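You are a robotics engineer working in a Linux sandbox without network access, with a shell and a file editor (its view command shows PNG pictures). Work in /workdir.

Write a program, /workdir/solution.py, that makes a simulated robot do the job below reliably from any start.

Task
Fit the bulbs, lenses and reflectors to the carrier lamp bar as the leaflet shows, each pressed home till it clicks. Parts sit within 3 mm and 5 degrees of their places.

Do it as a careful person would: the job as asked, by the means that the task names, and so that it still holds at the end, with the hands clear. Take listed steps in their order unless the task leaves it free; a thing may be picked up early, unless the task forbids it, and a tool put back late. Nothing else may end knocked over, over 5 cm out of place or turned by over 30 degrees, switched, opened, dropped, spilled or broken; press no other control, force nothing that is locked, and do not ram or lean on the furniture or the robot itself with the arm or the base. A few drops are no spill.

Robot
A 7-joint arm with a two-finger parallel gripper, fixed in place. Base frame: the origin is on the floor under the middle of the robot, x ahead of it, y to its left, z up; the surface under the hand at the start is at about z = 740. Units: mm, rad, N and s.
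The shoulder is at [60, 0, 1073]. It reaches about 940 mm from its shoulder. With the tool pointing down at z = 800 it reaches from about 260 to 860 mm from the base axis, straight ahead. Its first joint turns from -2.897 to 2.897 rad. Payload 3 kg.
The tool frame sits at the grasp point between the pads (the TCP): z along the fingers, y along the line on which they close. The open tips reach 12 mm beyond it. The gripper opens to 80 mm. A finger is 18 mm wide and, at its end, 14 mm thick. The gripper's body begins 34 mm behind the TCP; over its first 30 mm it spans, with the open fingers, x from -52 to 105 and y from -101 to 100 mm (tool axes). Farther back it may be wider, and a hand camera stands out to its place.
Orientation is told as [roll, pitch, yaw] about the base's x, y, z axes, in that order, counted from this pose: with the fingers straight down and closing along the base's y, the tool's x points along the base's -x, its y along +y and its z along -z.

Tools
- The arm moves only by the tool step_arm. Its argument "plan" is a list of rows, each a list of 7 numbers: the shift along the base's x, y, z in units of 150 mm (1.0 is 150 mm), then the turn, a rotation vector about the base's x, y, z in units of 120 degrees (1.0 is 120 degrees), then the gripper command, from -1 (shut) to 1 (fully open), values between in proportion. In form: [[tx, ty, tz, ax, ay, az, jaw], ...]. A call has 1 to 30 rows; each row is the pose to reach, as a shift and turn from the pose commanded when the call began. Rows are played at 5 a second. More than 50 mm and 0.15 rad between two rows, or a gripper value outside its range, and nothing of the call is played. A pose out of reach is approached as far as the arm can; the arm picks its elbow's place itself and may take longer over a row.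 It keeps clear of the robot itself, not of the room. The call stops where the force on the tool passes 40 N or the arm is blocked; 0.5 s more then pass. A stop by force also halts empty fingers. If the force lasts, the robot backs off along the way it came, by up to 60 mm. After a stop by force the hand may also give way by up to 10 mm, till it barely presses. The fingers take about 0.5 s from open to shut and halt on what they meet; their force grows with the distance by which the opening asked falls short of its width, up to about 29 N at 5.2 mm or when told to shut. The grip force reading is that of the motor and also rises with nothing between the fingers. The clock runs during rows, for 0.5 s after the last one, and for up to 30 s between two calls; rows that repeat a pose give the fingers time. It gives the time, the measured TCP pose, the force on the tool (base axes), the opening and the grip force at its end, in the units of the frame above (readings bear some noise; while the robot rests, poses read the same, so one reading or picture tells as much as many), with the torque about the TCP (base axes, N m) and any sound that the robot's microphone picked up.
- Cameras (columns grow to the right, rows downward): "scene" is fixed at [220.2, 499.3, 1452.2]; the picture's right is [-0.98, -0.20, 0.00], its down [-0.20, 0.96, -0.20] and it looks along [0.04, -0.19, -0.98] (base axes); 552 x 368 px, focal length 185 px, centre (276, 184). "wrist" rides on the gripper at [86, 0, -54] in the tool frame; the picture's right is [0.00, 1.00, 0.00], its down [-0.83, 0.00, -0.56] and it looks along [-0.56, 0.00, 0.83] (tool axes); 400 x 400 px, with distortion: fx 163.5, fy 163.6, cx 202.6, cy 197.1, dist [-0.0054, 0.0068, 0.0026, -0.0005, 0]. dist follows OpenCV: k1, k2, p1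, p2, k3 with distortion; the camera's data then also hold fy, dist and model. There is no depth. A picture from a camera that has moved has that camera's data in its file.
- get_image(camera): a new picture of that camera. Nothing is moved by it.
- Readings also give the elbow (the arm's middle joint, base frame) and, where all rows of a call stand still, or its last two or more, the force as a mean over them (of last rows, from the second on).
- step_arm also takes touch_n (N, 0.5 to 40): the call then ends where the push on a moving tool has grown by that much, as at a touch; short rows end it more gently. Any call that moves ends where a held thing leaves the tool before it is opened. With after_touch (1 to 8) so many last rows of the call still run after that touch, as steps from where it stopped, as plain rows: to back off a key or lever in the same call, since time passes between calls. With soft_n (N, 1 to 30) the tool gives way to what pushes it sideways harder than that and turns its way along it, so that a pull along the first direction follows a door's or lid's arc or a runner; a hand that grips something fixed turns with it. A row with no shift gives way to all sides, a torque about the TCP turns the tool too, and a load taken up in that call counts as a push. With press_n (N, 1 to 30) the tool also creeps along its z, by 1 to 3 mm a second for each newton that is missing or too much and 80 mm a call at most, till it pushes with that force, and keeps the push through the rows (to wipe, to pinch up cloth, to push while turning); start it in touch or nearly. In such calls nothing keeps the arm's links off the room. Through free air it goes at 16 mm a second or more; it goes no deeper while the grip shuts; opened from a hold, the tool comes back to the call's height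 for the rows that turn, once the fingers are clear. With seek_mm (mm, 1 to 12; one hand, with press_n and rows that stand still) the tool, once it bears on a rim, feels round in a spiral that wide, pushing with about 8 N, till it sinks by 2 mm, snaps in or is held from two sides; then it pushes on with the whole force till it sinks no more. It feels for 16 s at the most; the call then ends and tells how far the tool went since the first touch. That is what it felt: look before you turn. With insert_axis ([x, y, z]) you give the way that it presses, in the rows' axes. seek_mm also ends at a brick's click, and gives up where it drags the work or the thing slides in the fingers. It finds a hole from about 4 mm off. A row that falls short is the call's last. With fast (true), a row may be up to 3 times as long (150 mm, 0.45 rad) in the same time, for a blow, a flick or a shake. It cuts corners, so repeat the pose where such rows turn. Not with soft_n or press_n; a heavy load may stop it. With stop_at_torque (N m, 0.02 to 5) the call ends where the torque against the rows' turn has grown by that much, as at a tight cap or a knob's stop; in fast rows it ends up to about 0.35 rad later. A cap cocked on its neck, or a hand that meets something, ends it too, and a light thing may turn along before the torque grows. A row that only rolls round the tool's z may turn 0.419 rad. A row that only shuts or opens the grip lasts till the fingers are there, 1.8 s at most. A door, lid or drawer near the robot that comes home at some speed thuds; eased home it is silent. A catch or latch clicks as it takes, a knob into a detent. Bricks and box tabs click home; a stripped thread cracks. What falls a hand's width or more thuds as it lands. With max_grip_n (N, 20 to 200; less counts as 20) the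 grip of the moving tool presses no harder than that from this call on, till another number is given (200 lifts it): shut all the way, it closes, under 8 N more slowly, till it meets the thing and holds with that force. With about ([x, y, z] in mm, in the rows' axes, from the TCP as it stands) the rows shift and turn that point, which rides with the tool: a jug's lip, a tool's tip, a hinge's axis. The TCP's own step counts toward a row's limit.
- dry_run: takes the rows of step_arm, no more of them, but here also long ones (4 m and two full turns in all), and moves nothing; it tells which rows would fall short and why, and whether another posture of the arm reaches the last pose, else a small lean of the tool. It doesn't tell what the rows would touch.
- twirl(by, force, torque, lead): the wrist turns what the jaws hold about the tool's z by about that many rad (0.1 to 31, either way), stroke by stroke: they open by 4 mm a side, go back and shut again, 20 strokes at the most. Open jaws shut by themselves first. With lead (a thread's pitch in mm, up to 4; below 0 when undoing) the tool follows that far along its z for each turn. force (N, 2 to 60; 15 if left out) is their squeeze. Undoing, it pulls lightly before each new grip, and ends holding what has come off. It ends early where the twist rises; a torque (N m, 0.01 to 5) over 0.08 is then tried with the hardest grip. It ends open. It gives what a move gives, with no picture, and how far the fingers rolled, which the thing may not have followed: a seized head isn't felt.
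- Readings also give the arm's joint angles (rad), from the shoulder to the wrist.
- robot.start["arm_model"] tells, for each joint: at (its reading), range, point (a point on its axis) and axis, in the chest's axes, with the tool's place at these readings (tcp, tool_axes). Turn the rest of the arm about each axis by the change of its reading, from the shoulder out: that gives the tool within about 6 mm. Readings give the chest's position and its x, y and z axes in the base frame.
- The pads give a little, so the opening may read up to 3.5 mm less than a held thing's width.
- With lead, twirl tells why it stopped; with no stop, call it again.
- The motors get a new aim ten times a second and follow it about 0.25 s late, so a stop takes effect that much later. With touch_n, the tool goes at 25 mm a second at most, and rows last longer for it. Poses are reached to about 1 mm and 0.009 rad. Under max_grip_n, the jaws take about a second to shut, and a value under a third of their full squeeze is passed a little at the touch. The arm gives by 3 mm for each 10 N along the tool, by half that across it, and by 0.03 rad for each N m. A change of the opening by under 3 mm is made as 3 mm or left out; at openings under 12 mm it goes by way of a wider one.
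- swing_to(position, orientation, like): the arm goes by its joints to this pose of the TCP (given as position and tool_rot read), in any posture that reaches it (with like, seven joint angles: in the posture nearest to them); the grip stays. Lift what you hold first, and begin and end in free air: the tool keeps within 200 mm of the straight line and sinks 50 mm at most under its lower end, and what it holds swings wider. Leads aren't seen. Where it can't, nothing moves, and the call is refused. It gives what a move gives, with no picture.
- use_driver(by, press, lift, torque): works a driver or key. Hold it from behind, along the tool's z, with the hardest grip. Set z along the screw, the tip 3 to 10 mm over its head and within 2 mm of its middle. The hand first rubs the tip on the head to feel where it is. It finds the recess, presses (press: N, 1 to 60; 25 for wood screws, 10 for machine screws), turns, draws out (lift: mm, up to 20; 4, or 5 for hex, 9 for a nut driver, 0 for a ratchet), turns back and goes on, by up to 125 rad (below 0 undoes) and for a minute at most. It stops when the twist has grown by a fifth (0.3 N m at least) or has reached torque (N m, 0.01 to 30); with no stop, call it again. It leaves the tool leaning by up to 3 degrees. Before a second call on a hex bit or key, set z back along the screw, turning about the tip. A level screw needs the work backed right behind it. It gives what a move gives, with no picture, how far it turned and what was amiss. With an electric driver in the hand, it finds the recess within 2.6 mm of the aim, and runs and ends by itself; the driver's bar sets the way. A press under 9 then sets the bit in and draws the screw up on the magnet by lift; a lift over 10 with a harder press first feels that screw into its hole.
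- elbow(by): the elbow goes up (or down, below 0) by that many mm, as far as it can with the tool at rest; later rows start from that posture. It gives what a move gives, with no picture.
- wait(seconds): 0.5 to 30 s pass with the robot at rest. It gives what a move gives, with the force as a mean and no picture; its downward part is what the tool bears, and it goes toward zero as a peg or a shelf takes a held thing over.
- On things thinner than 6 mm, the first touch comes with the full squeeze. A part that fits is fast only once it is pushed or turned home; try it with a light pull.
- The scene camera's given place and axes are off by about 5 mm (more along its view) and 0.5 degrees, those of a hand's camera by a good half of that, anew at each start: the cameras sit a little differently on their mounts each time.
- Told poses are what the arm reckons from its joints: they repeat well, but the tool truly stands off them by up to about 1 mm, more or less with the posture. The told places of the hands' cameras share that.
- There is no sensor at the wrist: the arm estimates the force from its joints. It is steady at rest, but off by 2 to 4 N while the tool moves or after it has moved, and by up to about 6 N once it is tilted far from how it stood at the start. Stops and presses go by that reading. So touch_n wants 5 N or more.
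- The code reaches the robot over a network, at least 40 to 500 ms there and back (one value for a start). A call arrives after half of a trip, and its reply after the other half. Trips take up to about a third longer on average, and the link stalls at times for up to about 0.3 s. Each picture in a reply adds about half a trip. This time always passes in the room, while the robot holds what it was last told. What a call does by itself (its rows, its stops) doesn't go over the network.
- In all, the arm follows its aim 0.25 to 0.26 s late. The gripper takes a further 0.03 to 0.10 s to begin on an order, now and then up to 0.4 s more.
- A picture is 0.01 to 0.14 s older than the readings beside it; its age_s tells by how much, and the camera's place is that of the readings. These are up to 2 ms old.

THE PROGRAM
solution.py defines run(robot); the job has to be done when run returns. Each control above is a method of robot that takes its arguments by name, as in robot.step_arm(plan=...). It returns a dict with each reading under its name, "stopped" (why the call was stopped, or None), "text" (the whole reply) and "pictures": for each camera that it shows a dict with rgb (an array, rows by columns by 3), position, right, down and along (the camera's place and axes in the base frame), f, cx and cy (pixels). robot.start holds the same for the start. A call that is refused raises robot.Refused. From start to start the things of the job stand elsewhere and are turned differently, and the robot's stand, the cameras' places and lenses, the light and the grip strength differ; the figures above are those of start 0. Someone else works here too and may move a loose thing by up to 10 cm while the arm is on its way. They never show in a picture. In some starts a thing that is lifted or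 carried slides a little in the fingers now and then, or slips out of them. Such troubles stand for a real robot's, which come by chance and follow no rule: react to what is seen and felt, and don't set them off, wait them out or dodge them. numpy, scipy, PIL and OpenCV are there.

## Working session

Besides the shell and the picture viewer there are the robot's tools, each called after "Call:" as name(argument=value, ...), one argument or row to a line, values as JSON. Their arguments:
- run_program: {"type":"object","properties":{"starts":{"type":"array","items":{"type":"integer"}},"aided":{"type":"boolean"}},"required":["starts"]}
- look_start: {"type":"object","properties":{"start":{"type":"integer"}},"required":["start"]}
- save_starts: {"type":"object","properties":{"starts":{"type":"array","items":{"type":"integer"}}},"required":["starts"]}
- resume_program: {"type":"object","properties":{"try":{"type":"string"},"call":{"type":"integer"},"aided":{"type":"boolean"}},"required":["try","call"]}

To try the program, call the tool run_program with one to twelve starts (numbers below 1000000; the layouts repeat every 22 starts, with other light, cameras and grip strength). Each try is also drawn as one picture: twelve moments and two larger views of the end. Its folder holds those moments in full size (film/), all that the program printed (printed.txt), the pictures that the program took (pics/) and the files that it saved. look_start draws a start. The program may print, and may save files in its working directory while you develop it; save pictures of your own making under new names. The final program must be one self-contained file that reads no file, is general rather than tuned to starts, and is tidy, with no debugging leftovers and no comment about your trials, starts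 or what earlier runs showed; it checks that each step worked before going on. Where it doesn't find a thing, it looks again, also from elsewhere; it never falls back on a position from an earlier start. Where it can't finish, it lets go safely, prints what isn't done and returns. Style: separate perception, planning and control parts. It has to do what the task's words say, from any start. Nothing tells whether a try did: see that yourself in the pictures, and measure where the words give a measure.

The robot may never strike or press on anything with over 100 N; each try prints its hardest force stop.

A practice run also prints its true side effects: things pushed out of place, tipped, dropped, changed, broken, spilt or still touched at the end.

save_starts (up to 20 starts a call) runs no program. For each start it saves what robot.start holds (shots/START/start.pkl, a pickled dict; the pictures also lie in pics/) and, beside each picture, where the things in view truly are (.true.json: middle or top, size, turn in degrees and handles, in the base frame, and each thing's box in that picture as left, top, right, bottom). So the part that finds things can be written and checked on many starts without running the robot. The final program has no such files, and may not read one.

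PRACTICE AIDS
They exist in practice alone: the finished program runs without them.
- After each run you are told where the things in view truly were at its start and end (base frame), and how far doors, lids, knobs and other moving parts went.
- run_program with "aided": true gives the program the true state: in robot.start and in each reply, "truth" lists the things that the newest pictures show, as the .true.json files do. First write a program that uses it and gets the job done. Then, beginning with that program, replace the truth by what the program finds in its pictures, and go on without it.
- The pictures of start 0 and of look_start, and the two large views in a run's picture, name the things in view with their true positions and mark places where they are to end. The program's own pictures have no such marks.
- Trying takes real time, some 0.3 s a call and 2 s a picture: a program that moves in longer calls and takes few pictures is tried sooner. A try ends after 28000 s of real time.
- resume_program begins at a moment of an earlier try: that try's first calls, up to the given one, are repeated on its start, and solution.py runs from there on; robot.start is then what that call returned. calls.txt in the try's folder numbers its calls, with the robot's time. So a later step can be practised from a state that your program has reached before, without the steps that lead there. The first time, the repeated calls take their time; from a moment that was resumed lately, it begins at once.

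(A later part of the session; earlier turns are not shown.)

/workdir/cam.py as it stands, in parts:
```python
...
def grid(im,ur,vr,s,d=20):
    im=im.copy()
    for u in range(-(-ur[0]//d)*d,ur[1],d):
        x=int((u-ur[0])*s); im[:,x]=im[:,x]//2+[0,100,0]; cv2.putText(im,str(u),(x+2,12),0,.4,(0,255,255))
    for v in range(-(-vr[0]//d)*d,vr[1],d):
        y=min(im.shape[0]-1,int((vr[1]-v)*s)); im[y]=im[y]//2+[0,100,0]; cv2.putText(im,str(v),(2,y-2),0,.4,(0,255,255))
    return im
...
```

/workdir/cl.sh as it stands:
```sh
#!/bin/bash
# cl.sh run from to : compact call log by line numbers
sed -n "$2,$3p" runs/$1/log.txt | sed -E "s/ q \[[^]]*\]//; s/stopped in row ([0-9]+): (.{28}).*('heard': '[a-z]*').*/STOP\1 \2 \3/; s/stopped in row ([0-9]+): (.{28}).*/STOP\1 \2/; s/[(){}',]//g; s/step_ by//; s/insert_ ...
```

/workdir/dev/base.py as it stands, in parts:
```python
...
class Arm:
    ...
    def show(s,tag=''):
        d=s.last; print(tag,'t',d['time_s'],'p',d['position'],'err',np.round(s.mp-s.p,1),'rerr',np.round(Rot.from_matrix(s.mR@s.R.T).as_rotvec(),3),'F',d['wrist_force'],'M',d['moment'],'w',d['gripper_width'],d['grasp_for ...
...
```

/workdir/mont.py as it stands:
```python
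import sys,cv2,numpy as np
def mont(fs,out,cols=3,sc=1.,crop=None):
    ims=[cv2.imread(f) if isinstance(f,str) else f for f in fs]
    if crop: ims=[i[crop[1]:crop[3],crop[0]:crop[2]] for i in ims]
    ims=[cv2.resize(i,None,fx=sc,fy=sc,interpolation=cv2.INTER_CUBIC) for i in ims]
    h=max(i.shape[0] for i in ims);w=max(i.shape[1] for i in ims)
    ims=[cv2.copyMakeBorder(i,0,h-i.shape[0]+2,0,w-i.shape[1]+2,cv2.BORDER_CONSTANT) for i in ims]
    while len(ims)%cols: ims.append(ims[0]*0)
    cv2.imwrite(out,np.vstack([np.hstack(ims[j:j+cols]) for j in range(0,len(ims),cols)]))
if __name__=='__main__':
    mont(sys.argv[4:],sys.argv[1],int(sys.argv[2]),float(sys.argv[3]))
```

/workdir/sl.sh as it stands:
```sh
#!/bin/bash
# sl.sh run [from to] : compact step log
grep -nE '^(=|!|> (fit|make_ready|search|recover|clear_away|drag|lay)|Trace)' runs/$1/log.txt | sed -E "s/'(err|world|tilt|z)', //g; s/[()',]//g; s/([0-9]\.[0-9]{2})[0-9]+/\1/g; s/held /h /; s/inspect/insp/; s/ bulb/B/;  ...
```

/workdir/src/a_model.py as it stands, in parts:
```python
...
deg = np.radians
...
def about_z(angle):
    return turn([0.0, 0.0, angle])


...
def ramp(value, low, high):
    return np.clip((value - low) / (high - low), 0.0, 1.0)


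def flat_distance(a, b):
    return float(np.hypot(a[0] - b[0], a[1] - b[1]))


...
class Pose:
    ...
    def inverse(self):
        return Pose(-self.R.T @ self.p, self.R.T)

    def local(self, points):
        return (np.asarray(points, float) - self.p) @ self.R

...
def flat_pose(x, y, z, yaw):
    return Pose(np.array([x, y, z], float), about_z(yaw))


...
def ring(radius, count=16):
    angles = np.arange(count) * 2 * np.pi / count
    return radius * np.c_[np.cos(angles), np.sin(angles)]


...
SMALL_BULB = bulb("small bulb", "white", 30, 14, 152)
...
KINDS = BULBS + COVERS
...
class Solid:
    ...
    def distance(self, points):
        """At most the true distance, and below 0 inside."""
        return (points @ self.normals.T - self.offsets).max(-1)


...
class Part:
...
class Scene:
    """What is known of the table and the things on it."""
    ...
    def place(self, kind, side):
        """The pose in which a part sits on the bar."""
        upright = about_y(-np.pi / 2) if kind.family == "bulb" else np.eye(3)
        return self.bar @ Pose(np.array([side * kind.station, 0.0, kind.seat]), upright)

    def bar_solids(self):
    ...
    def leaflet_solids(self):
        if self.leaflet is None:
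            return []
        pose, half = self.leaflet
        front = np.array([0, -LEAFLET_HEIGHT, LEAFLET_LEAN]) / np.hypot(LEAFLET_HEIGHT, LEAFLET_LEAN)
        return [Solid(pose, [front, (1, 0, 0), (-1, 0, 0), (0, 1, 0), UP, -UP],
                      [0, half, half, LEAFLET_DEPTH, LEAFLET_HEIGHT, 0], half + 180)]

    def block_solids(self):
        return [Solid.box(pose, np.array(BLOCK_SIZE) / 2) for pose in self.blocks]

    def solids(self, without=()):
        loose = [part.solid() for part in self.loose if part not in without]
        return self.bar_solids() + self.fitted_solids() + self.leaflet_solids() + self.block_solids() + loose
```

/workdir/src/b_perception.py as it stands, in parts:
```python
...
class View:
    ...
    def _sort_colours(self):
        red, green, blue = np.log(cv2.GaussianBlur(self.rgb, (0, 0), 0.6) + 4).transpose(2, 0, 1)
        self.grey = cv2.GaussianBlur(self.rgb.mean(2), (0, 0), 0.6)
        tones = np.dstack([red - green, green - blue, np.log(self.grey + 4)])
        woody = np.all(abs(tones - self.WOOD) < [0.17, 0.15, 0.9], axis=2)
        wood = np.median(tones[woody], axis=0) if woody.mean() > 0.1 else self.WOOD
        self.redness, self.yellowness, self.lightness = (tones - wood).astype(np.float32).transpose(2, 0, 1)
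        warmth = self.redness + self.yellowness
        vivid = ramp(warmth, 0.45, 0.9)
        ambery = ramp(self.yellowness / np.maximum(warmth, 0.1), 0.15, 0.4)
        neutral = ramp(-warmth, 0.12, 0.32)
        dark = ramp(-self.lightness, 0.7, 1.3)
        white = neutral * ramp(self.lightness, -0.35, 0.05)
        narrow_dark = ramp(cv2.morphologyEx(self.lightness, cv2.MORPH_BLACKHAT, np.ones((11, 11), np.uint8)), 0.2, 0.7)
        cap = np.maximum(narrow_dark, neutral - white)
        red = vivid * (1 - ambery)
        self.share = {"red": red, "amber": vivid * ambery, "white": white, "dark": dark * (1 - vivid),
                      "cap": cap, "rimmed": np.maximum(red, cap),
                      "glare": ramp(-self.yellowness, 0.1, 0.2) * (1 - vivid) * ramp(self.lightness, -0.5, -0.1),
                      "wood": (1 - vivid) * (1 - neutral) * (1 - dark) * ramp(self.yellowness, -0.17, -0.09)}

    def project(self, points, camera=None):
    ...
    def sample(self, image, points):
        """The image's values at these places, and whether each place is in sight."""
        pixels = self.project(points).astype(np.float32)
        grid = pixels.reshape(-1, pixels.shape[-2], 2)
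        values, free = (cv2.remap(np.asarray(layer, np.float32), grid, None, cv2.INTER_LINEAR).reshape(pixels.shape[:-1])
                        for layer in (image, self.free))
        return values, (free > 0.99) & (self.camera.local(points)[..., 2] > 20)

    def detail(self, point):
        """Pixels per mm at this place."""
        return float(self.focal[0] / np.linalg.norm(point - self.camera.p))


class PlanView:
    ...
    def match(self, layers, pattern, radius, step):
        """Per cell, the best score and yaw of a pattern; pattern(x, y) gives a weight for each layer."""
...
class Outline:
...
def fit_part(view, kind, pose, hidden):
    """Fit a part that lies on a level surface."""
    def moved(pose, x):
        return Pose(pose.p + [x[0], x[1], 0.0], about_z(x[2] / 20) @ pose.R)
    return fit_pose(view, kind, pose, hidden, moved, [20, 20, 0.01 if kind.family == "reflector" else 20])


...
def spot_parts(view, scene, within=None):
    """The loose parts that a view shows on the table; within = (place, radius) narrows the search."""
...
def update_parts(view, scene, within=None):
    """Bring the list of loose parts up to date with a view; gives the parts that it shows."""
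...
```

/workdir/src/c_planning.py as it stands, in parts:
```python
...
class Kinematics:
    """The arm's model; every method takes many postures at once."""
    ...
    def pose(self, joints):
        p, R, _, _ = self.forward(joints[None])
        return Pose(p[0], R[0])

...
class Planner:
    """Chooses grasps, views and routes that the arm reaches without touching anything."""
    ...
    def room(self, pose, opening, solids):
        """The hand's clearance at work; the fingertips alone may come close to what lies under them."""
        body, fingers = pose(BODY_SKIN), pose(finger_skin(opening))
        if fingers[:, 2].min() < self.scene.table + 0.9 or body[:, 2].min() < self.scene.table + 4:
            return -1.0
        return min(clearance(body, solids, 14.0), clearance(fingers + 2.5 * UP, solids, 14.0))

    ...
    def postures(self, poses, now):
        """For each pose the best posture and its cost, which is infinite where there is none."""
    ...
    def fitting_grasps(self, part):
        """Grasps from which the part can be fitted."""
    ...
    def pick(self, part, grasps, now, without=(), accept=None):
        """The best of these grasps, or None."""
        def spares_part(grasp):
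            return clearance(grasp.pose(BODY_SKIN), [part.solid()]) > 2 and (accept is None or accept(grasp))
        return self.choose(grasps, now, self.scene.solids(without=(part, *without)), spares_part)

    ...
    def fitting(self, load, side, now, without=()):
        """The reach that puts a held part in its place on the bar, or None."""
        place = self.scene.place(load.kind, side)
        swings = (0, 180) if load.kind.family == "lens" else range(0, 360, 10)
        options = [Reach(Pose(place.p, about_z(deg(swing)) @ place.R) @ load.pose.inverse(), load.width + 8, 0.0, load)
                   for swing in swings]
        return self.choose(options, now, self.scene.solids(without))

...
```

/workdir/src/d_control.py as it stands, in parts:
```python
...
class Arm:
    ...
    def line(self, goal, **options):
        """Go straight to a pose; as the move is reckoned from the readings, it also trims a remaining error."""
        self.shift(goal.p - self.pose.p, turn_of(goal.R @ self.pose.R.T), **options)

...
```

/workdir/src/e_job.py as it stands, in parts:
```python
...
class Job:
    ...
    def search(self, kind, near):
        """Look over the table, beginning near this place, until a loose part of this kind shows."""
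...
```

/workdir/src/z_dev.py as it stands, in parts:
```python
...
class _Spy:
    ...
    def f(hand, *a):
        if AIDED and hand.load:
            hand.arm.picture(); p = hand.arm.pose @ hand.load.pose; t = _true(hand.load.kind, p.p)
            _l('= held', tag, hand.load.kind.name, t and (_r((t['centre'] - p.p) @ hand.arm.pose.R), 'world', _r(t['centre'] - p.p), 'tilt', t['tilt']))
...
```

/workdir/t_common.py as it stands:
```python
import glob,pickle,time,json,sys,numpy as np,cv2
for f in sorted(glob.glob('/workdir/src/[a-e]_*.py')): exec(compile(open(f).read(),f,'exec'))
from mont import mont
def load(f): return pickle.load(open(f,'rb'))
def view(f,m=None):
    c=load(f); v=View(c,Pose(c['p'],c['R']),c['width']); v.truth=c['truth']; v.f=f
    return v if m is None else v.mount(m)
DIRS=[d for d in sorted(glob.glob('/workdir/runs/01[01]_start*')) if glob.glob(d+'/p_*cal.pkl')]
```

```bash
cd /workdir && cat >> t_common.py <<'E'
KN={k.name:k for k in KINDS}
def scene_from(c):
    s=c['scene']; P=lambda t:Pose(*t); sc=Scene(P(s['bar'])); sc.mount=s['mount']; sc.leaflet=s['leaflet'] and (P(s['leaflet'][0]),s['leaflet'][1])
    sc.blocks=[P(b) for b in s['blocks']]; sc.loose=[Part(KN[n],P(p),q,d) for n,p,q,d in s['loose']]; sc.fitted=[(KN[n],x) for n,x in s['fitted']]
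    return sc
def pics(run): return sorted(glob.glob('/workdir/runs/%s/p_*.pkl'%run))
def pic_before(run,line):
    import re
    L=open('/workdir/runs/%s/log.txt'%run).read().split('\n')[:line]
    n=[int(m.group(1)) for l in L if (m:=re.match(r'  #(\d+) pic',l))][-1]
    return '/workdir/runs/%s/p_%04d.pkl'%(run,n)
def vs(f):
    c=load(f); sc=scene_from(c); return view(f,sc.mount),sc
def overlay(v,sc=None,parts=()):
    im=np.clip(v.rgb[...,::-1],0,255).astype(np.uint8).copy()
    for p in list(parts)+(sc.loose if sc else []):
        if (v.camera.local(p.pose.p)[2]>20):
            h=cv2.convexHull(v.project(p.pose(p.kind.shell)).astype(np.float32)); cv2.polylines(im,[(h*16).astype(np.int32)],True,(0,255,0),1,cv2.LINE_AA,4)
    cv2.putText(im,v.f.split('/')[-2][4:]+' '+v.f[-8:-4],(2,12),0,.45,(255,255,0))
    return im
E
cat > show.py <<'E'
# show.py run:line ... -> v/a.png
from t_common import *
ims=[]
for a in sys.argv[1:]:
    r,l=a.split(':'); f=pic_before(r,int(l)) if l[0]!='#' else '/workdir/runs/%s/p_%04d.pkl'%(r,int(l[1:]))
    v,sc=vs(f); ims.append(overlay(v,sc)); print(a,[(p.kind.name,np.round(p.pose.p).tolist(),round(p.quality,2)) for p in spot_parts(v,sc)])
mont(ims,'v/a.png',min(3,len(ims)))
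E
for s in 4 7 8 10 9; do echo == $s; ./sl.sh 014_start$s | grep -v 'h moved' | tac | awk '/> fit/{print; exit} {print}' | tac | head -9; done
```

```text
== 4
235:> fit amberB 1
242:= insp True amberB [661.7 111.3 749.5] q0.81 [0.7 1.3 0.5] 84 91
243:> make_ready amberB [661.7 111.3 749.5] -25 q0.81 1
250:!  take the amberB is not where it was call 197
251:!  move_part the amberB is not where it was call 197
252:!  make_ready the amberB is not where it was call 197
253:> recover
260:= insp False amberB [661.7 111.3 749.5] q0.00 [78.7 -60.7 -0.5] -82 91
265:= insp False amberB [592.9 167.6 749.5] q0.00 [9.9 -4.4 -0.5] -67 91
== 7
664:> fit red lens 1
665:> search red lens 
706:!  search no loose red lens is in sight call 572
707:> recover
708:> search red lens 
748:!  search no loose red lens is in sight call 611
749:> recover
750:> search red lens 
790:!  search no loose red lens is in sight call 650
== 8
586:> fit red lens 1
587:> search red lens 
628:!  search no loose red lens is in sight call 510
629:> recover
630:> search red lens 
670:!  search no loose red lens is in sight call 549
671:> recover
672:> search red lens 
712:!  search no loose red lens is in sight call 588
== 10
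523:> fit smallB 1
530:= insp True smallB [753.3 -135.3 746.6] q0.94 [0.3 -0.3 -0.4] -1 89
531:> make_ready smallB [753.3 -135.3 746.6] -147 q0.94 1
545:= h lifted smallB [-2.6 0.6 -0.7] [2.4 1.2 0.7] 88
546:> lay cost -0.6 [518.1 -361.2 752.8] [0.0 0.0 -1.0] 26
561:= insp True smallB [525.7 -358.8 746.6] q0.93 [-0.3 -0.8 -0.4] -87 89
562:> make_ready smallB [525.7 -358.8 746.6] -178 q0.93 1
575:= h lifted smallB [-0.1 0.3 -0.3] [0.1 0.3 0.3] 89
576:> lay cost -2.2 [517.2 -361.4 752.9] [0.0 0.0 -1.0] 26
== 9
189:> fit smallB -1
196:= insp True smallB [466.0 325.8 746.7] q0.93 [1.0 -0.2 -0.3] -1 89
197:> make_ready smallB [466.0 325.8 746.7] -86 q0.93 -1
210:= h lifted smallB [0.2 0.2 -0.4] [-0.2 -0.2 0.4] 89
211:> lay cost 0.0 [613.2 -37.3 754.7] [0.0 0.0 -1.0] 26
225:= insp True smallB [794.1 197.3 746.7] q0.92 [0.1 0.3 -0.3] 5 89
226:> make_ready smallB [794.1 197.3 746.7] 168 q0.92 -1
239:= h lifted smallB [2.0 -0.3 -0.2] [2.0 -0.2 0.2] 89
240:!  move_part no free spot on the table call 188
```

```bash
cd /workdir && python show.py 014_start3:190 014_start4:250 014_start4:280 014_start7:668 014_start8:592 014_start0:55; ./sl.sh 014_start7 | grep -n 'red lens\|survey' | head -8;  ./sl.sh 014_start8 | grep -n 'red lens\|survey' | head -8; grep -h '= survey' runs/014_start[78]/log.txt | cut -c100-; ./sl.sh 014_start4 | tail -n +38 | head -12
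```

```text
014_start3:190 [('reflector', [600.0, 178.0, 746.0], 0.92), ('amber bulb', [699.0, 148.0, 750.0], 0.84), ('amber bulb', [771.0, 42.0, 750.0], 0.53)]
014_start4:250 [('red lens', [727.0, 5.0, 765.0], 0.68), ('amber lens', [649.0, 19.0, 765.0], 0.84), ('amber bulb', [583.0, 172.0, 749.0], 0.8), ('small bulb', [539.0, -4.0, 747.0], 0.8), ('small bulb', [815.0, 93.0, 747.0], 0.77)]
014_start4:280 [('red lens', [255.0, 415.0, 765.0], 0.79), ('amber lens', [187.0, 486.0, 765.0], 0.86)]
014_start7:668 [('red lens', [426.0, 155.0, 765.0], 0.88), ('reflector', [686.0, 246.0, 746.0], 0.95)]
014_start8:592 [('reflector', [595.0, 30.0, 746.0], 0.85), ('amber lens', [783.0, 353.0, 765.0], 0.63), ('small bulb', [489.0, 42.0, 747.0], 0.46)]
014_start0:55 [('reflector', [197.0, 849.0, 745.0], 0.51), ('amber bulb', [257.0, 693.0, 748.0], 0.65)]
3:46:= survey bar [376.9 447.4 739.6] -45.0 mount [1.4 -1.1 -1.4] leaflet [539.0 525.0 740.0] 210 blocks 3 [largeB 0.96 large bulb 0.92 reflec
78:546:> fit red lens -1
79:553:= insp True red lens [17.8 594.0 764.6] q0.96 [-0.2 0.0 -0.4] 0 0
80:565:= h lifted red lens [-0.3 -0.7 -0.6] [0.6 0.5 0.6] 0
81:570:= h moved red lens [-0.4 0.3 -0.7] [-0.5 0.0 0.7] 0
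82:584:= insert red lens True 0.00 off [0.4 -2.1 0.0]
93:664:> fit red lens 1
94:665:> search red lens 
4:44:= survey bar [472.8 335.1 739.7] -43.8 mount [-0.0 1.5 3.4] leaflet [548.0 509.0 740.0] 235 blocks 2 [reflector 0.94 red lens 0.95 amber 
66:468:> fit red lens -1
67:475:= insp True red lens [491.1 84.6 764.7] q0.97 [0.1 0.6 -0.3] 1 0
68:487:= h lifted red lens [0.3 -0.1 -0.6] [-0.3 0.0 0.6] 0
69:491:= h moved red lens [0.8 -0.1 0.1] [0.7 -0.5 -0.1] 0
70:505:= insert red lens True 0.19 off [0.1 0.5 0.2]
81:586:> fit red lens 1
82:587:> search red lens 
blocks 3 [('large bulb', 0.96), ('large bulb', 0.92), ('reflector', 0.84), ('small bulb', 0.88), ('red lens', 0.75), ('amber lens', 0.97), ('amber lens', 0.96), ('amber bulb', 0.79), ('reflector', 0.92), ('small bulb', 0.84), ('reflector', 0.93), ('amber bulb', 0.87), ('large bulb', 0.79)]
locks 2 [('reflector', 0.94), ('red lens', 0.95), ('amber lens', 0.98), ('large bulb', 0.91), ('reflector', 0.81), ('small bulb', 0.94), ('amber lens', 0.96), ('reflector', 0.92), ('amber bulb', 0.82), ('small bulb', 0.77), ('amber bulb', 0.81), ('small bulb', 0.7), ('large bulb', 0.83)]
252:!  make_ready the amberB is not where it was call 197
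253:> recover
260:= insp False amberB [661.7 111.3 749.5] q0.00 [78.7 -60.7 -0.5] -82 91
265:= insp False amberB [592.9 167.6 749.5] q0.00 [9.9 -4.4 -0.5] -67 91
271:= insp False amberB [202.2 493.4 749.5] q0.00 [-178.8 -22.6 -39.5] 61 0
272:> search amberB 
295:= insp True amberB [582.5 171.6 749.5] q0.73 [-0.5 -0.4 -0.5] -87 91
296:> make_ready amberB [582.5 171.6 749.5] -30 q0.73 1
298:> clear_away   amberB [582.5 171.6 749.5] -30 q0.73
299:!  make_ready the hand has no room at the amberB or its place call 230
300:> recover
305:= insp True amberB [582.5 171.3 749.5] q0.73 [-0.5 -0.7 -0.5] -86 91
```

View /workdir/v/a.png

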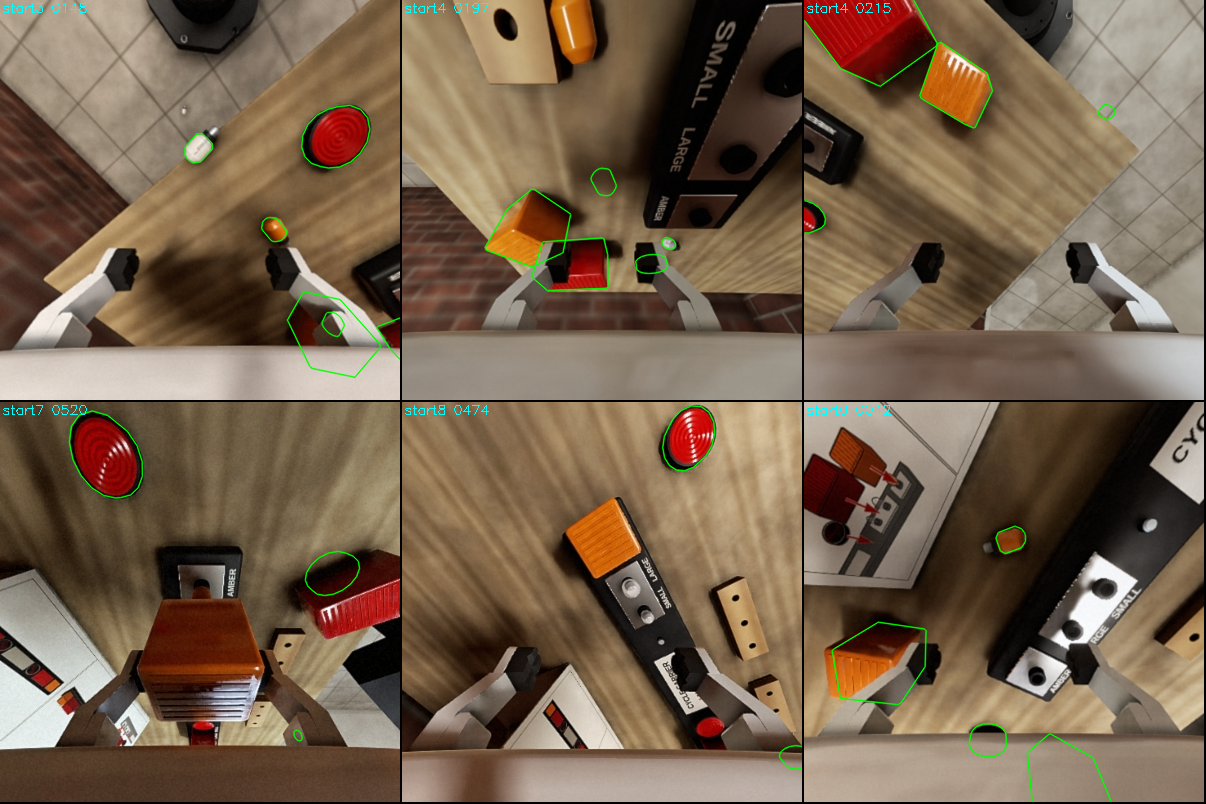

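```bash
cd /workdir && cat > moved.py <<'E'
# when did things move (by truth)?
import sys,glob,pickle,numpy as np
for run in sys.argv[1:]:
    last=None; out=[]
    for f in sorted(glob.glob('/workdir/runs/%s/p_*.pkl'%run)):
        T=pickle.load(open(f,'rb'))['truth'] or []
        b=[t for t in T if 'carrier' in t['name']]
        if b:
            cur=(*b[0]['centre'][:2],b[0]['yaw'])
            if last is None or np.abs(np.subtract(cur,last)).max()>1.1: out.append((int(f[-8:-4]),*map(int,cur))); last=cur
    print(run,out)
E
python moved.py 014_start{0,1,5,6,7,8,10}; ./sl.sh 014_start1 | grep -v 'insp False' | sed -n 2,50p
```

```text
014_start0 [(3, 306, 518, -45), (378, 306, 516, -45), (566, 304, 514, -46), (792, 303, 512, -46), (977, 301, 510, -47)]
014_start1 [(3, 398, 496, 136), (302, 400, 492, 136), (383, 400, 490, 137), (518, 399, 487, 138)]
014_start5 [(3, 534, 333, -46), (140, 533, 331, -46)]
014_start6 [(3, 481, 542, -43), (67, 480, 540, -42)]
014_start7 [(3, 377, 448, -45), (440, 377, 445, -45)]
014_start8 [(3, 473, 335, -44)]
014_start10 [(3, 683, -100, -90)]
40:> fit amberB -1
45:= insp True amberB [416.5 108.7 749.3] q0.91 [0.5 0.7 0.3] 0 91
46:> make_ready amberB [416.5 108.7 749.3] -149 q0.91 -1
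59:= h lifted amberB [0.5 0.6 -0.7] [-0.7 0.2 0.7] 91
60:> lay cost -0.9 [474.2 167.0 752.4] [0.0 0.0 -1.0] 31
64:= h moved amberB [0.4 -0.4 0.2] [0.2 -0.5 -0.2] 91
75:= insp True amberB [473.1 173.7 749.3] q0.76 [1.1 -0.3 -0.7] 84 91
87:= h lifted amberB [-1.2 -0.5 -0.8] [-1.0 -1.1 -0.2] 91
92:= h moved amberB [-0.0 0.6 -0.5] [-0.3 -0.7 0.4] 1
104:= insert amberB True -0.06 off [-0.2 0.2 -0.1]
107:> fit largeB -1
114:= insp True largeB [409.4 350.7 749.3] q0.95 [0.4 0.7 0.3] -80 91
115:> make_ready largeB [409.4 350.7 749.3] 162 q0.95 -1
122:!  take the largeB is not where it was call 95
123:!  move_part the largeB is not where it was call 95
124:!  make_ready the largeB is not where it was call 95
125:> recover
137:= insp True largeB [341.2 385.5 749.3] q0.95 [0.2 0.5 -0.7] -89 91
138:> make_ready largeB [341.2 385.5 749.3] 156 q0.95 -1
152:= h lifted largeB [0.4 -0.0 -0.8] [-0.4 0.1 0.8] 91
153:> lay cost -0.1 [-5.6 570.7 752.6] [0.0 0.0 -1.0] 31
157:= h moved largeB [1.0 0.3 -0.0] [-1.0 0.2 0.0] 91
167:= insp True largeB [198.5 321.9 749.3] q0.95 [-0.5 -0.1 0.3] 81 91
179:= h lifted largeB [0.7 -0.1 -0.3] [-0.3 0.1 0.7] 91
184:= h moved largeB [0.9 0.4 0.2] [-0.6 -0.1 -0.8] 2
197:= insert largeB True 1.23 off [0.6 0.7 1.2]
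200:> fit smallB -1
211:= insp True smallB [433.0 298.6 746.8] q0.92 [0.0 0.6 -0.2] -2 89
212:> make_ready smallB [433.0 298.6 746.8] -107 q0.92 -1
225:= h lifted smallB [0.2 0.1 -0.2] [-0.2 -0.1 0.2] 89
226:> lay cost -1.1 [502.3 196.8 752.8] [0.0 0.0 -1.0] 26
230:= h moved smallB [0.2 0.6 0.3] [-0.6 -0.0 -0.3] 89
240:= insp True smallB [508.4 199.8 746.8] q0.92 [0.4 -0.2 -0.2] 83 89
252:= h lifted smallB [1.0 -0.3 0.0] [0.0 0.9 0.6] 89
257:= h moved smallB [0.8 0.0 0.6] [-0.1 0.0 -1.0] 3
270:= insert smallB True 1.38 off [-0.1 -0.1 1.5]
273:> fit amberB 1
280:= insp True amberB [265.8 488.2 749.3] q0.81 [1.8 0.2 0.3] 80 91
281:> make_ready amberB [265.8 488.2 749.3] -125 q0.81 1
294:= h lifted amberB [1.7 -0.4 -0.3] [-0.6 -1.6 0.3] 92
295:> lay cost 0.7 [502.3 196.8 752.7] [0.0 0.0 -1.0] 31
299:= h moved amberB [1.1 0.1 -0.4] [-0.5 -1.0 0.4] 91
309:= insp True amberB [505.2 200.5 749.3] q0.87 [1.2 0.5 0.3] 80 91
321:= h lifted amberB [1.2 0.4 1.4] [1.1 1.5 -0.2] 91
326:= h moved amberB [1.8 -0.5 1.1] [0.3 0.5 -2.1] 1
336:= insert amberB False 3.77 off [0.6 0.2 3.9]
337:> recover
339:> lay cost 0.1 [-52.1 668.1 756.6] [0.65 0.1 -0.75] 31
344:= h moved amberB [1.1 -0.3 1.6] [1.9 0.5 -0.5] 90
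```

```bash
cd /workdir && cat > t_crop.py <<'E'
# crops of inspected parts: t_crop.py kind n runs...
from t_common import *
import re
def crop(v,p,s=130,maps=True,name=None):
    c=v.project(np.vstack([p.pose(p.kind.shell)]+[p.pose(x) for x in p.kind.cap])); m=(c.min(0)+c.max(0))/2; r=(c.max(0)-c.min(0)).max()*.65+3; k=s/2/r
    M=np.array([[k,0,s/2-k*m[0]],[0,k,s/2-k*m[1]]]); out=[]
    for i,im in enumerate((v.rgb[...,::-1],np.dstack([v.share['cap'],v.share[p.kind.colour],v.share[p.kind.colour]])*255)[:1+maps]):
        im=cv2.warpAffine(np.clip(im,0,255).astype(np.uint8),M,(s,s),flags=cv2.INTER_CUBIC)
        for x in (p.kind.shell,*p.kind.cap) if i or not maps else ():
            h=cv2.convexHull(((v.project(p.pose(x))-m)*k+s/2).astype(np.float32)); cv2.polylines(im,[(h*16).astype(np.int32)],True,(0,255,0),1,cv2.LINE_AA,4)
        out.append(im)
    return np.hstack(out)
def true_of(v,p):
    T=[t for t in v.truth or [] if p.kind.name in t['name']]
    return min(T,key=lambda t:np.linalg.norm(t['centre']-p.pose.p)) if T else None
def inspected(kind,runs):
    for d in runs:
        n=0
        for l in open(d+'/log.txt'):
            if m:=re.match(r'  #(\d+) pic',l): n=int(m.group(1))
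            if (m:=re.match(r'= inspect \w+ %s (\[.*?\]) q.*err., (\[.*?\])'%kind,l)) and np.abs(eval(m.group(2))).max()<12: yield d+'/p_%04d.pkl'%n,np.array(eval(m.group(1)))
if __name__=='__main__':
    ims=[]
    for f,at in list(inspected(sys.argv[1],sys.argv[3:]))[::int(sys.argv[2])][:30]:
        v,sc=vs(f); P=[p for p in spot_parts(v,sc) if flat_distance(p.pose.p,at)<20]
        if not P: print('miss',f); continue
        p=P[0]; t=true_of(v,p); im=crop(v,p,115); e=p.pose.p-t['centre']; out=(p.pose.p-v.camera.p)[:2]; 
        cv2.putText(im,'%.1f %.1f q%.2f off%.0f'%(*e[:2],p.quality,np.linalg.norm(out)),(2,12),0,.42,(255,255,0)); ims.append(im)
    mont(ims,'v/a.png',5)
E
python t_crop.py 'amber bulb' 2 runs/01[34]_*; cp v/a.png v/b.png; python t_crop.py 'reflector' 1 runs/01[34]_*; python mont.py v/c.png 1 1 v/b.png v/a.png; python -c "
import cv2;i=cv2.imread('/workdir/v/b.png');j=cv2.imread('/workdir/v/a.png');import numpy as np;cv2.imwrite('/workdir/v/c.png',np.vstack([i,j]))"
```

```text
(no output)
```

View /workdir/v/c.png

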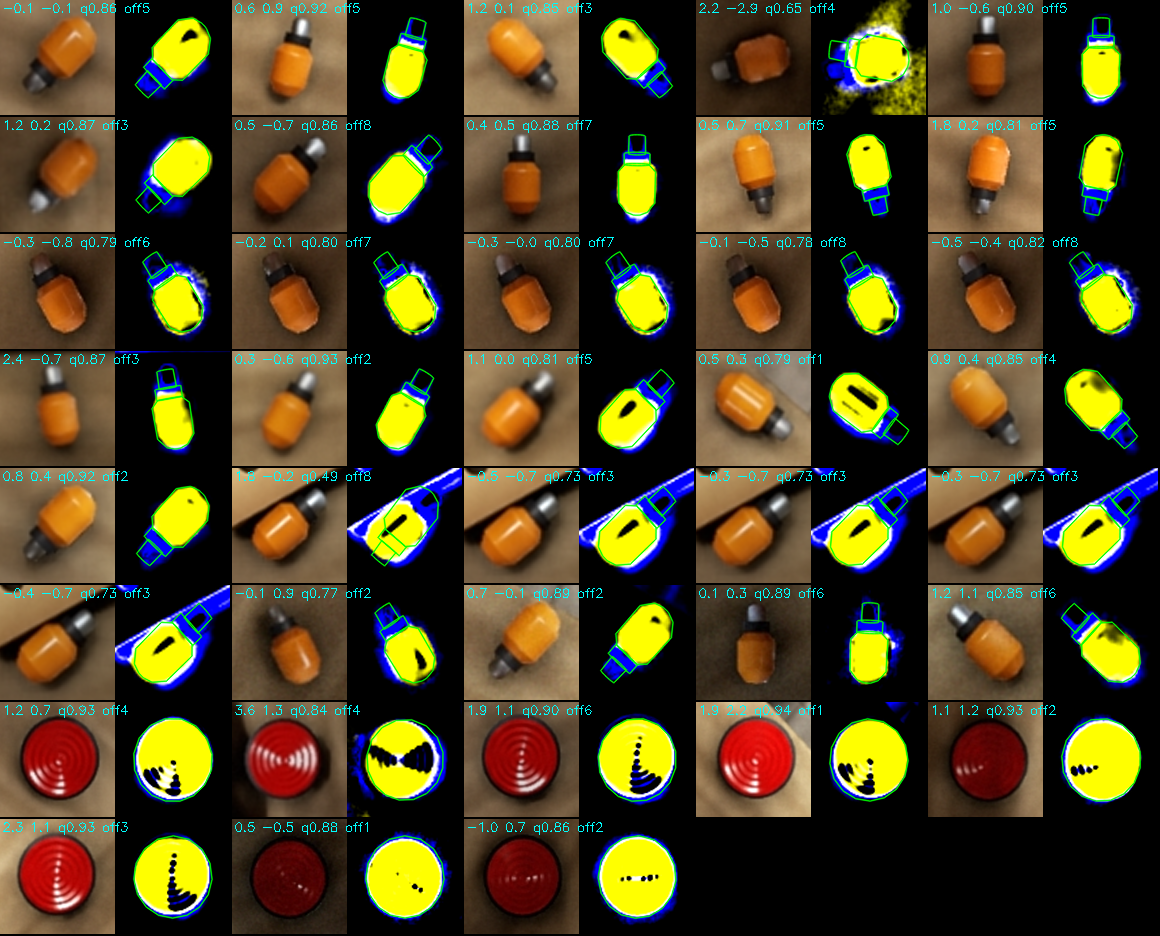

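```bash
cd /workdir && cat > t_col.py <<'E'
from t_common import *
import matplotlib; matplotlib.use('Agg'); import matplotlib.pyplot as plt
D={k:[] for k in ('wood','amber bulb','amber lens','red lens','reflector','large bulb')}
rng=np.random.default_rng(0)
for d in sorted(glob.glob('runs/01[34]_*')):
    for f in pics(d[5:])[9:70:2]:
        c=load(f)
        if c['scene']['load']: continue
        v,sc=vs(f)
        def S(P): 
            o=[v.sample(x,P) for x in (v.redness,v.yellowness,v.lightness)]
            return np.c_[[x[0] for x in o]].T[o[0][1]]
        for t in c['truth']:
            k=[k for k in D if k in t['name']]
            p=np.array(t['centre'],float)
            if not k or v.detail(p)<0.7 or p[2]>770 or p[2]<740 or (p-v.camera.p)[2]>-.8*np.linalg.norm(p-v.camera.p): continue
            r=3 if 'bulb' in k[0] else 18
            D[k[0]].append(S(p+[0,0,0 if r==3 else 5 if k[0]=='reflector' else 25]+np.c_[rng.uniform(-r,r,(6,2)),np.zeros(6)]))
            if 'bulb' in k[0]:
                P=np.c_[p[:2]+ring(27,24),np.full(24,740.)]; P=P[np.min([s.distance(P) for s in sc.bar_solids()+sc.block_solids()+sc.leaflet_solids()],0)>10]
                if len(P): D['wood'].append(S(P))
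fig,ax=plt.subplots(1,3,figsize=(14,4.6))
for (k,x),col in zip(D.items(),('g','orange','y','r','m','b')):
    x=np.vstack(x); ax[0].plot(x[:,0],x[:,1],'.',ms=2,c=col,label=k); ax[1].plot(x[:,2],x[:,0],'.',ms=2,c=col); ax[2].plot(x[:,2],x[:,1],'.',ms=2,c=col)
for a,t in zip(ax,('yellow vs red','red vs light','yellow vs light')): a.set_title(t); a.grid()
ax[0].legend(); plt.tight_layout(); plt.savefig('v/a.png',dpi=85)
E
python t_col.py
```

```text
Traceback (most recent call last):
  File "/workdir/t_col.py", line 2, in <module>
    import matplotlib; matplotlib.use('Agg'); import matplotlib.pyplot as plt
    ^^^^^^^^^^^^^^^^^
ModuleNotFoundError: No module named 'matplotlib'
```

View /workdir/v/a.png

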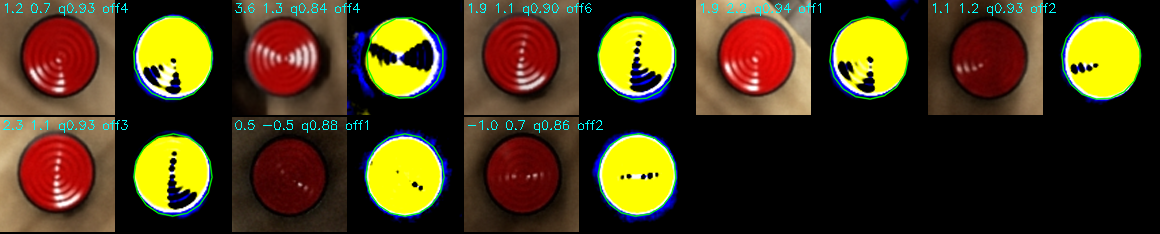

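```bash
cd /workdir && python - <<'E'
s=open('t_col.py').read()
s=s.replace("import matplotlib; matplotlib.use('Agg'); import matplotlib.pyplot as plt\n","")
s=s[:s.index('fig,ax')]+'''
pickle.dump(D,open('col.pkl','wb'))
ims=[]
for (i,j),(x0,x1,y0,y1) in zip(((0,1),(2,0),(2,1)),((-.5,2.5,-1,2),(-2.2,1,-.5,2.5),(-2.2,1,-1,2))):
    im=np.full((400,400,3),255,np.uint8); P=lambda x,y:(int((x-x0)/(x1-x0)*400),int(400-(y-y0)/(y1-y0)*400))
    for g in np.arange(-2,2.6,.5):
        cv2.line(im,P(g,y0),P(g,y1),(220,)*3); cv2.line(im,P(x0,g),P(x1,g),(220,)*3); cv2.putText(im,'%g'%g,(P(g,0)[0],395),0,.35,0); cv2.putText(im,'%g'%g,(0,P(0,g)[1]),0,.35,0)
    for (k,x),col in zip(D.items(),((0,150,0),(0,120,255),(0,200,200),(0,0,255),(255,0,255),(255,0,0))):
        for r in np.vstack(x): cv2.circle(im,P(r[i],r[j]),1,col,-1)
    ims.append(im)
mont(ims,'v/a.png',3)
'''
open('t_col.py','w').write(s)
E
python t_col.py
```

```text
(no output)
```

View /workdir/v/a.png

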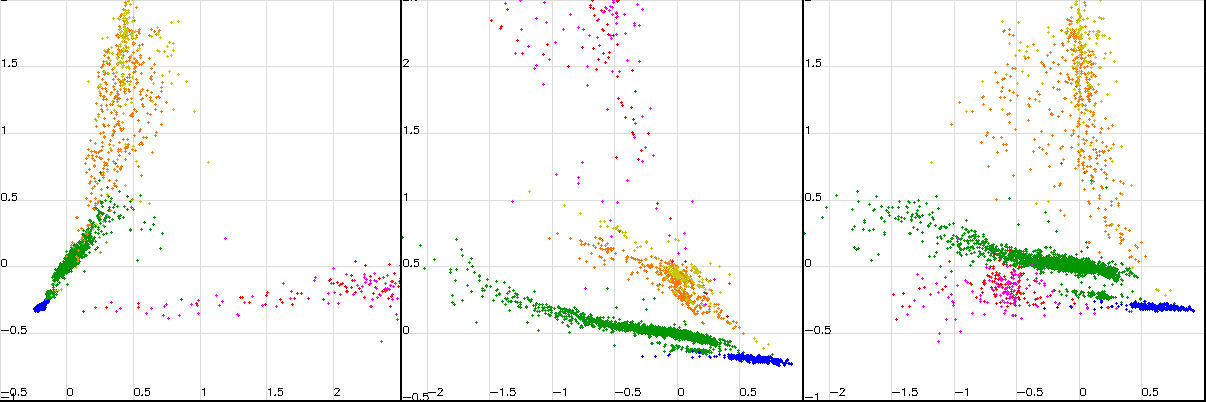

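```bash
cd /workdir && cat t_plan.py | head -40; cat lay.py; cat > t_dbg.py <<'E'
from t_common import *
f=pic_before('014_start10',561); c=load(f); v,sc=vs(f)
st=pickle.load(open('shots/10/start.pkl','rb')); K=Kinematics(st); P=Planner(K,sc); update_parts(v,sc)
part=[p for p in sc.loose if p.kind is SMALL_BULB][0]; now=np.array(c['joints']); print(part.pose.p,np.degrees(part.pose.yaw),sc.fitted and [(k.name,s) for k,s in sc.fitted])
for g in P.fitting_grasps(part):
    r=P.pick(part,[g],now); print(round(g.cost,1),P.room(g.pose,g.opening,sc.solids((part,))),r and 'pick', r and bool(P.fitting(g.load,1,r.posture,(part,))), bool(P.fitting(g.load,1,now,(part,))))
g=P.fitting_grasps(part)[0]; place=sc.place(SMALL_BULB,1)
for sw in range(0,360,10):
    pose=Pose(place.p,about_z(deg(sw))@place.R)@g.load.pose.inverse(); room=P.room(pose,22,sc.solids((part,)))
    if room>1: print(sw,round(room,1),P.postures([pose],now)[1].round(1),end='; ')
print([(p.kind.name,sc.bar.local(p.pose.p).round().tolist()) for p in sc.loose])
E
python t_dbg.py
```

```text
from t_parts import *
from lay import things
st=load('shots/0/start.pkl'); kin=Kinematics(st); now=np.array(st['joint angles'])
for d in DIRS[int(sys.argv[1]):int(sys.argv[2])]:
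    sc,sv=scene_of(d); sc.leaflet=spot_leaflet(sv,sc); sc.blocks=spot_blocks(sv,sc); sc.top=spot_table_top(sv,sc)
    sc.loose=[p for p in merge_parts([p for v in sv for p in spot_parts(v,sc)]) if p.quality>.6]; pl=Planner(kin,sc); s=d[-7:]+' B%d'%len(sc.blocks)
    for kind,side in STEPS:
        P=[p for p in sc.loose if p.kind is kind]
        if not P: s+=' none'; sc.fitted.append((kind,side)); continue
        p=min(P,key=lambda p:flat_distance(p.pose.p,sc.place(kind,side).p)); t=time.time()
        v=pl.view_from_above(p.pose.p,now); s+=' | '+kind.name[0]+kind.name.split()[-1][0]+(' v%.1f'%v.cost if v else ' NOVIEW')
        q=v.posture if v else now
        r0=pl.route(now,q,80,None)
        g=pl.pick(p,pl.fitting_grasps(p),q,accept=lambda g:pl.fitting(g.load,side,g.posture,(p,)))
        if g:
            f=pl.fitting(g.load,side,g.posture,(p,)); sc.loose.remove(p); r=pl.route(g.posture,f.posture,g.load.width,g.load); s+=' D r%s,%s'%(r0 and len(r0),r and len(r)); now=f.posture
        else:
            g=pl.pick(p,pl.moving_grasps(p),q); sc.loose.remove(p)
            if g is None: s+=' NOGRASP r%.0f'%flat_distance(p.pose.p,kin.shoulder)
            else:
                l=pl.laying(g.load,g.posture,p.pose.p); s+=' M%.1f '%g.cost+('%.0f'%flat_distance(l.pose.p,p.pose.p) if l else 'NOLAY')
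        s+=' %.0fs'%(time.time()-t); sc.fitted.append((kind,side))
    print(s,flush=True)
import json,pickle,numpy as np
def things(i):
    t=json.load(open(f'shots/{i}/pics/000_scene.true.json'))['things']
    t2=json.load(open(f'shots/{i}/pics/000_wrist.true.json'))['things']
    for x in t2:
        if not any(y['name']==x['name'] and y['centre']==x['centre'] for y in t): t.append(x)
    return t
if __name__=='__main__':
  for i in list(range(10,25))+[32]:
    t=things(i)
    b=[x for x in t if x['name'].startswith('carrier')][0]
    a=np.radians([x for x in t if 'block' in x['name']][0]['yaw']); U=np.array([np.cos(a),np.sin(a)]);V=np.array([-U[1],U[0]])
    if V@b['centre'][:2]<0:U,V=-U,-V
    uv=lambda c:(round(U@c[:2]),round(V@c[:2]))
    print(i,'tab',round(np.degrees(a)),'bar',uv(b['centre']),b['yaw'],'blocks',[uv(x['centre']) for x in t if 'block' in x['name']], 'other',[(x['name'],uv(x['centre']),x['size'],x['yaw']) for x in t if not any(k in x['name'] for k in('bulb','lens','refl','carrier'))])
    print('     ',' '.join(f"{x['name'].split()[0][:2]}{x['name'].split()[1][:1]}{uv(x['centre'])}r{np.hypot(*x['centre'][:2]):.0f}" for x in t if 'block' not in x['name'] and 'carr' not in x['name'] and ' ' in x['name']))
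  for i in range(40):
    for x in things(i):
        if x['tilt'] not in (0,89,91) or x['name']=='leaflet': print(i,x)
[ 525.69458556 -358.82825468  746.5952132 ] -177.72008814730654 [('amber bulb', -1), ('large bulb', -1), ('small bulb', -1), ('amber bulb', 1), ('large bulb', 1)]
0.0 5.868041001657332 None None True
0.9 5.868041001657332 None None True
0.7 6.338542614792573 None None True
1.5 6.338542614792573 None None True
1.3 5.781040388796896 pick False False
2.2 5.781040388796896 pick False False
0 2.5 [1.]; 10 2.4 [0.9]; 20 2.5 [0.9]; 30 2.5 [0.9]; 40 5.1 [0.9]; 50 4.8 [1.2]; 60 4.0 [1.3]; 70 2.9 [1.3]; 80 2.4 [1.1]; 90 1.2 [1.]; 270 1.2 [inf]; 280 2.4 [inf]; 290 2.9 [inf]; 300 4.0 [inf]; 310 4.8 [2.8]; 320 5.1 [1.8]; 330 2.5 [1.2]; 340 2.5 [1.]; 350 2.4 [1.]; [('reflector', [360.0, -36.0, 6.0]), ('red lens', [-325.0, -154.0, 25.0]), ('red lens', [101.0, -208.0, 25.0]), ('amber lens', [-403.0, 17.0, 25.0]), ('amber lens', [227.0, 201.0, 25.0]), ('reflector', [-130.0, -198.0, 6.0]), ('small bulb', [258.0, -157.0, 7.0])]
```

```bash
cd /workdir
cat runs/01[34]_*/log.txt | grep -o "'stopped in row [0-9]*': .*" | sed -E "s/row [0-9]+//; s/[0-9]+ N/N/" | cut -c1-150 | sort | uniq -c | sort -rn | head; cat runs/01[34]_*/log.txt | grep -o "'heard': '[^']*'" | sort | uniq -c; grep -h REFUSED runs/01[34]_*/log.txt | cut -c1-200 | sed -E 's/#[0-9]+//' | sort | uniq -c | head -5
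python - <<'E'
s=open('src/b_perception.py').read()
s=s.replace("""        warmth = self.redness + self.yellowness
        vivid = ramp(warmth, 0.45, 0.9)
        ambery = ramp(self.yellowness / np.maximum(warmth, 0.1), 0.15, 0.4)
""","""        warmth = self.redness + self.yellowness
        shade = np.clip(-self.lightness, 0.0, 1.9)
        vivid = ramp(warmth - shade * (0.2 + 0.17 * shade), 0.4, 0.85)     # wood looks warmer in the shade
        ambery = ramp(self.yellowness / np.maximum(warmth, 0.1), 0.15, 0.4)
""")
open('src/b_perception.py','w').write(s)
E
cat > t_acc.py <<'E'
# accuracy of inspect and hover fits
from t_crop import *
def cases(runs):
    for d in runs:
        n=0; pend=None
        for l in open(d+'/log.txt'):
            if m:=re.match(r'  #(\d+) pic',l):
                n=int(m.group(1))
                if pend: yield 'hover',pend[0],d+'/p_%04d.pkl'%n,pend[1],pend[2]; pend=None
            if (m:=re.match(r'= inspect \w+ (.*?) (\[.*?\]) q.*err., (\[.*?\])',l)) and np.abs(eval(m.group(3))).max()<12: yield 'insp',m.group(1),d+'/p_%04d.pkl'%n,np.array(eval(m.group(2))),0
            if m:=re.match(r"> take \('(.*?)', (\[.*?\]), (-?\d+)",l): pend=m.group(1),np.array(eval(m.group(2))),int(m.group(3))
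if __name__=='__main__':
    R={}
    for how,k,f,at,yaw in cases(sys.argv[2:]):
        if not re.search(sys.argv[1],k): continue
        v,sc=vs(f)
        if how=='insp':
            P=[p for p in spot_parts(v,sc,(at,30)) if flat_distance(p.pose.p,at)<20]
            if not P: print('miss',f); continue
            p=P[0]
        else:
            p=fit_part(v,KN[k],flat_pose(*at,deg(yaw)),~v.free); how+='%d'%round(np.degrees(np.arccos(-v.hand.R[2,2]))/45)
        if 'refine' in globals(): p=refine(v,p)
        t=true_of(v,p)
        if t is None or flat_distance(t['centre'],at)>15: continue
        e=(p.pose.p-t['centre'])[:2]; R.setdefault((k,how),[]).append((*e,np.linalg.norm(e),p.quality,f[5:].replace('start','s').replace('/p_',':')[:-4]))
    for k in sorted(R):
        a=np.array([r[:4] for r in R[k]]); w=R[k][a[:,2].argmax()]; print(*k,len(a),'mean',a[:,:2].mean(0).round(1),'rms %.2f max %.1f'%(np.sqrt((a[:,2]**2).mean()),w[2]),w[4],'q min %.2f med %.2f'%(a[:,3].min(),np.median(a[:,3])))
E
time python t_acc.py . runs/01[34]_*
```

```text
    293 'stopped in ': "the force on the tool changed by as much as was asked; the commanded pose now lies on the row's line, as far along as the tool got"}
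     61 'stopped in ': 'it sank and bears again, or is held from two sides; the commanded pose is now the measured one'}
      1 'stopped in ': 'the force on the tool passed its limit at N (the readings are from after the stop); the commanded pose is now the measured one'}
     66 'heard': 'snap'
      2 'heard': 'thud'
      2 'heard': 'thud, thud'
      2    swing_to REFUSED it found no way there; nothing moved/workdir/t_acc.py:22: RuntimeWarning: invalid value encountered in arccos
  p=fit_part(v,KN[k],flat_pose(*at,deg(yaw)),~v.free); how+='%d'%round(np.degrees(np.arccos(-v.hand.R[2,2]))/45)
Traceback (most recent call last):
  File "/workdir/t_acc.py", line 22, in <module>
    p=fit_part(v,KN[k],flat_pose(*at,deg(yaw)),~v.free); how+='%d'%round(np.degrees(np.arccos(-v.hand.R[2,2]))/45)
                                                                   ~~~~~^^^^^^^^^^^^^^^^^^^^^^^^^^^^^^^^^^^^^^^^^^
ValueError: cannot convert float NaN to integer

real	0m27.563s
user	0m47.368s
sys	0m0.400s
```

```bash
cd /workdir && sed -i 's/np.arccos(-v.hand.R\[2,2\])/np.arccos(min(1,-v.hand.R[2,2]))/' t_acc.py && export OMP_NUM_THREADS=1 OPENBLAS_NUM_THREADS=1 && time python t_acc.py . runs/01[34]_*
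```

```text
miss runs/014_start3/p_0139.pkl
miss runs/014_start3/p_0148.pkl
miss runs/014_start3/p_0157.pkl
miss runs/014_start3/p_0166.pkl
miss runs/014_start3/p_0175.pkl
miss runs/014_start3/p_0184.pkl
miss runs/014_start3/p_0193.pkl
miss runs/014_start3/p_0202.pkl
miss runs/014_start3/p_0211.pkl
miss runs/014_start3/p_0220.pkl
miss runs/014_start6/p_0147.pkl
miss runs/014_start6/p_0153.pkl
miss runs/014_start6/p_0165.pkl
miss runs/014_start6/p_0177.pkl
miss runs/014_start6/p_0189.pkl
miss runs/014_start6/p_0201.pkl
miss runs/014_start6/p_0213.pkl
miss runs/014_start6/p_0225.pkl
miss runs/014_start6/p_0237.pkl
amber bulb hover0 18 mean [0.1 0. ] rms 3.11 max 10.3 014_s1:0571 q min 0.55 med 0.83
amber bulb hover1 34 mean [-0.7 -0.2] rms 1.53 max 3.0 013_s13:0047 q min 0.75 med 0.88
amber bulb insp 64 mean [ 0.3 -0. ] rms 0.86 max 1.9 014_s10:0048 q min 0.76 med 0.88
amber lens hover0 8 mean [0.3 0.7] rms 1.52 max 3.1 013_s2:0426 q min 0.91 med 0.96
amber lens insp 9 mean [0.2 0.5] rms 1.50 max 3.5 013_s2:0296 q min 0.90 med 0.93
large bulb hover0 17 mean [0.5 0.5] rms 1.33 max 2.6 014_s8:0241 q min 0.78 med 0.86
large bulb hover1 18 mean [-0.1 -0.2] rms 1.02 max 2.3 013_s13:0107 q min 0.82 med 0.92
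large bulb insp 37 mean [0.2 0.1] rms 0.80 max 1.4 014_s9:0122 q min 0.90 med 0.95
red lens hover0 6 mean [0.5 0.2] rms 1.26 max 1.7 013_s2:0335 q min 0.92 med 0.97
red lens insp 8 mean [-0.1  0. ] rms 0.63 max 0.9 013_s2:0331 q min 0.96 med 0.97
reflector hover0 7 mean [0.6 0.5] rms 1.34 max 2.6 013_s13:0464 q min 0.63 med 0.81
reflector hover1 1 mean [2.6 2.4] rms 3.55 max 3.6 013_s2:0371 q min 0.84 med 0.84
reflector insp 8 mean [1.5 1. ] rms 2.36 max 4.0 013_s13:0460 q min 0.84 med 0.91
small bulb hover0 25 mean [ 0.4 -0.1] rms 1.33 max 2.9 014_s8:0153 q min 0.72 med 0.91
small bulb hover1 27 mean [-0.2 -0.5] rms 1.30 max 3.0 014_s0:0719 q min 0.85 med 0.88
small bulb insp 52 mean [ 0.2 -0.2] rms 0.79 max 1.6 014_s10:0663 q min 0.88 med 0.92
real	0m44.452s
user	0m44.129s
sys	0m0.326s
```

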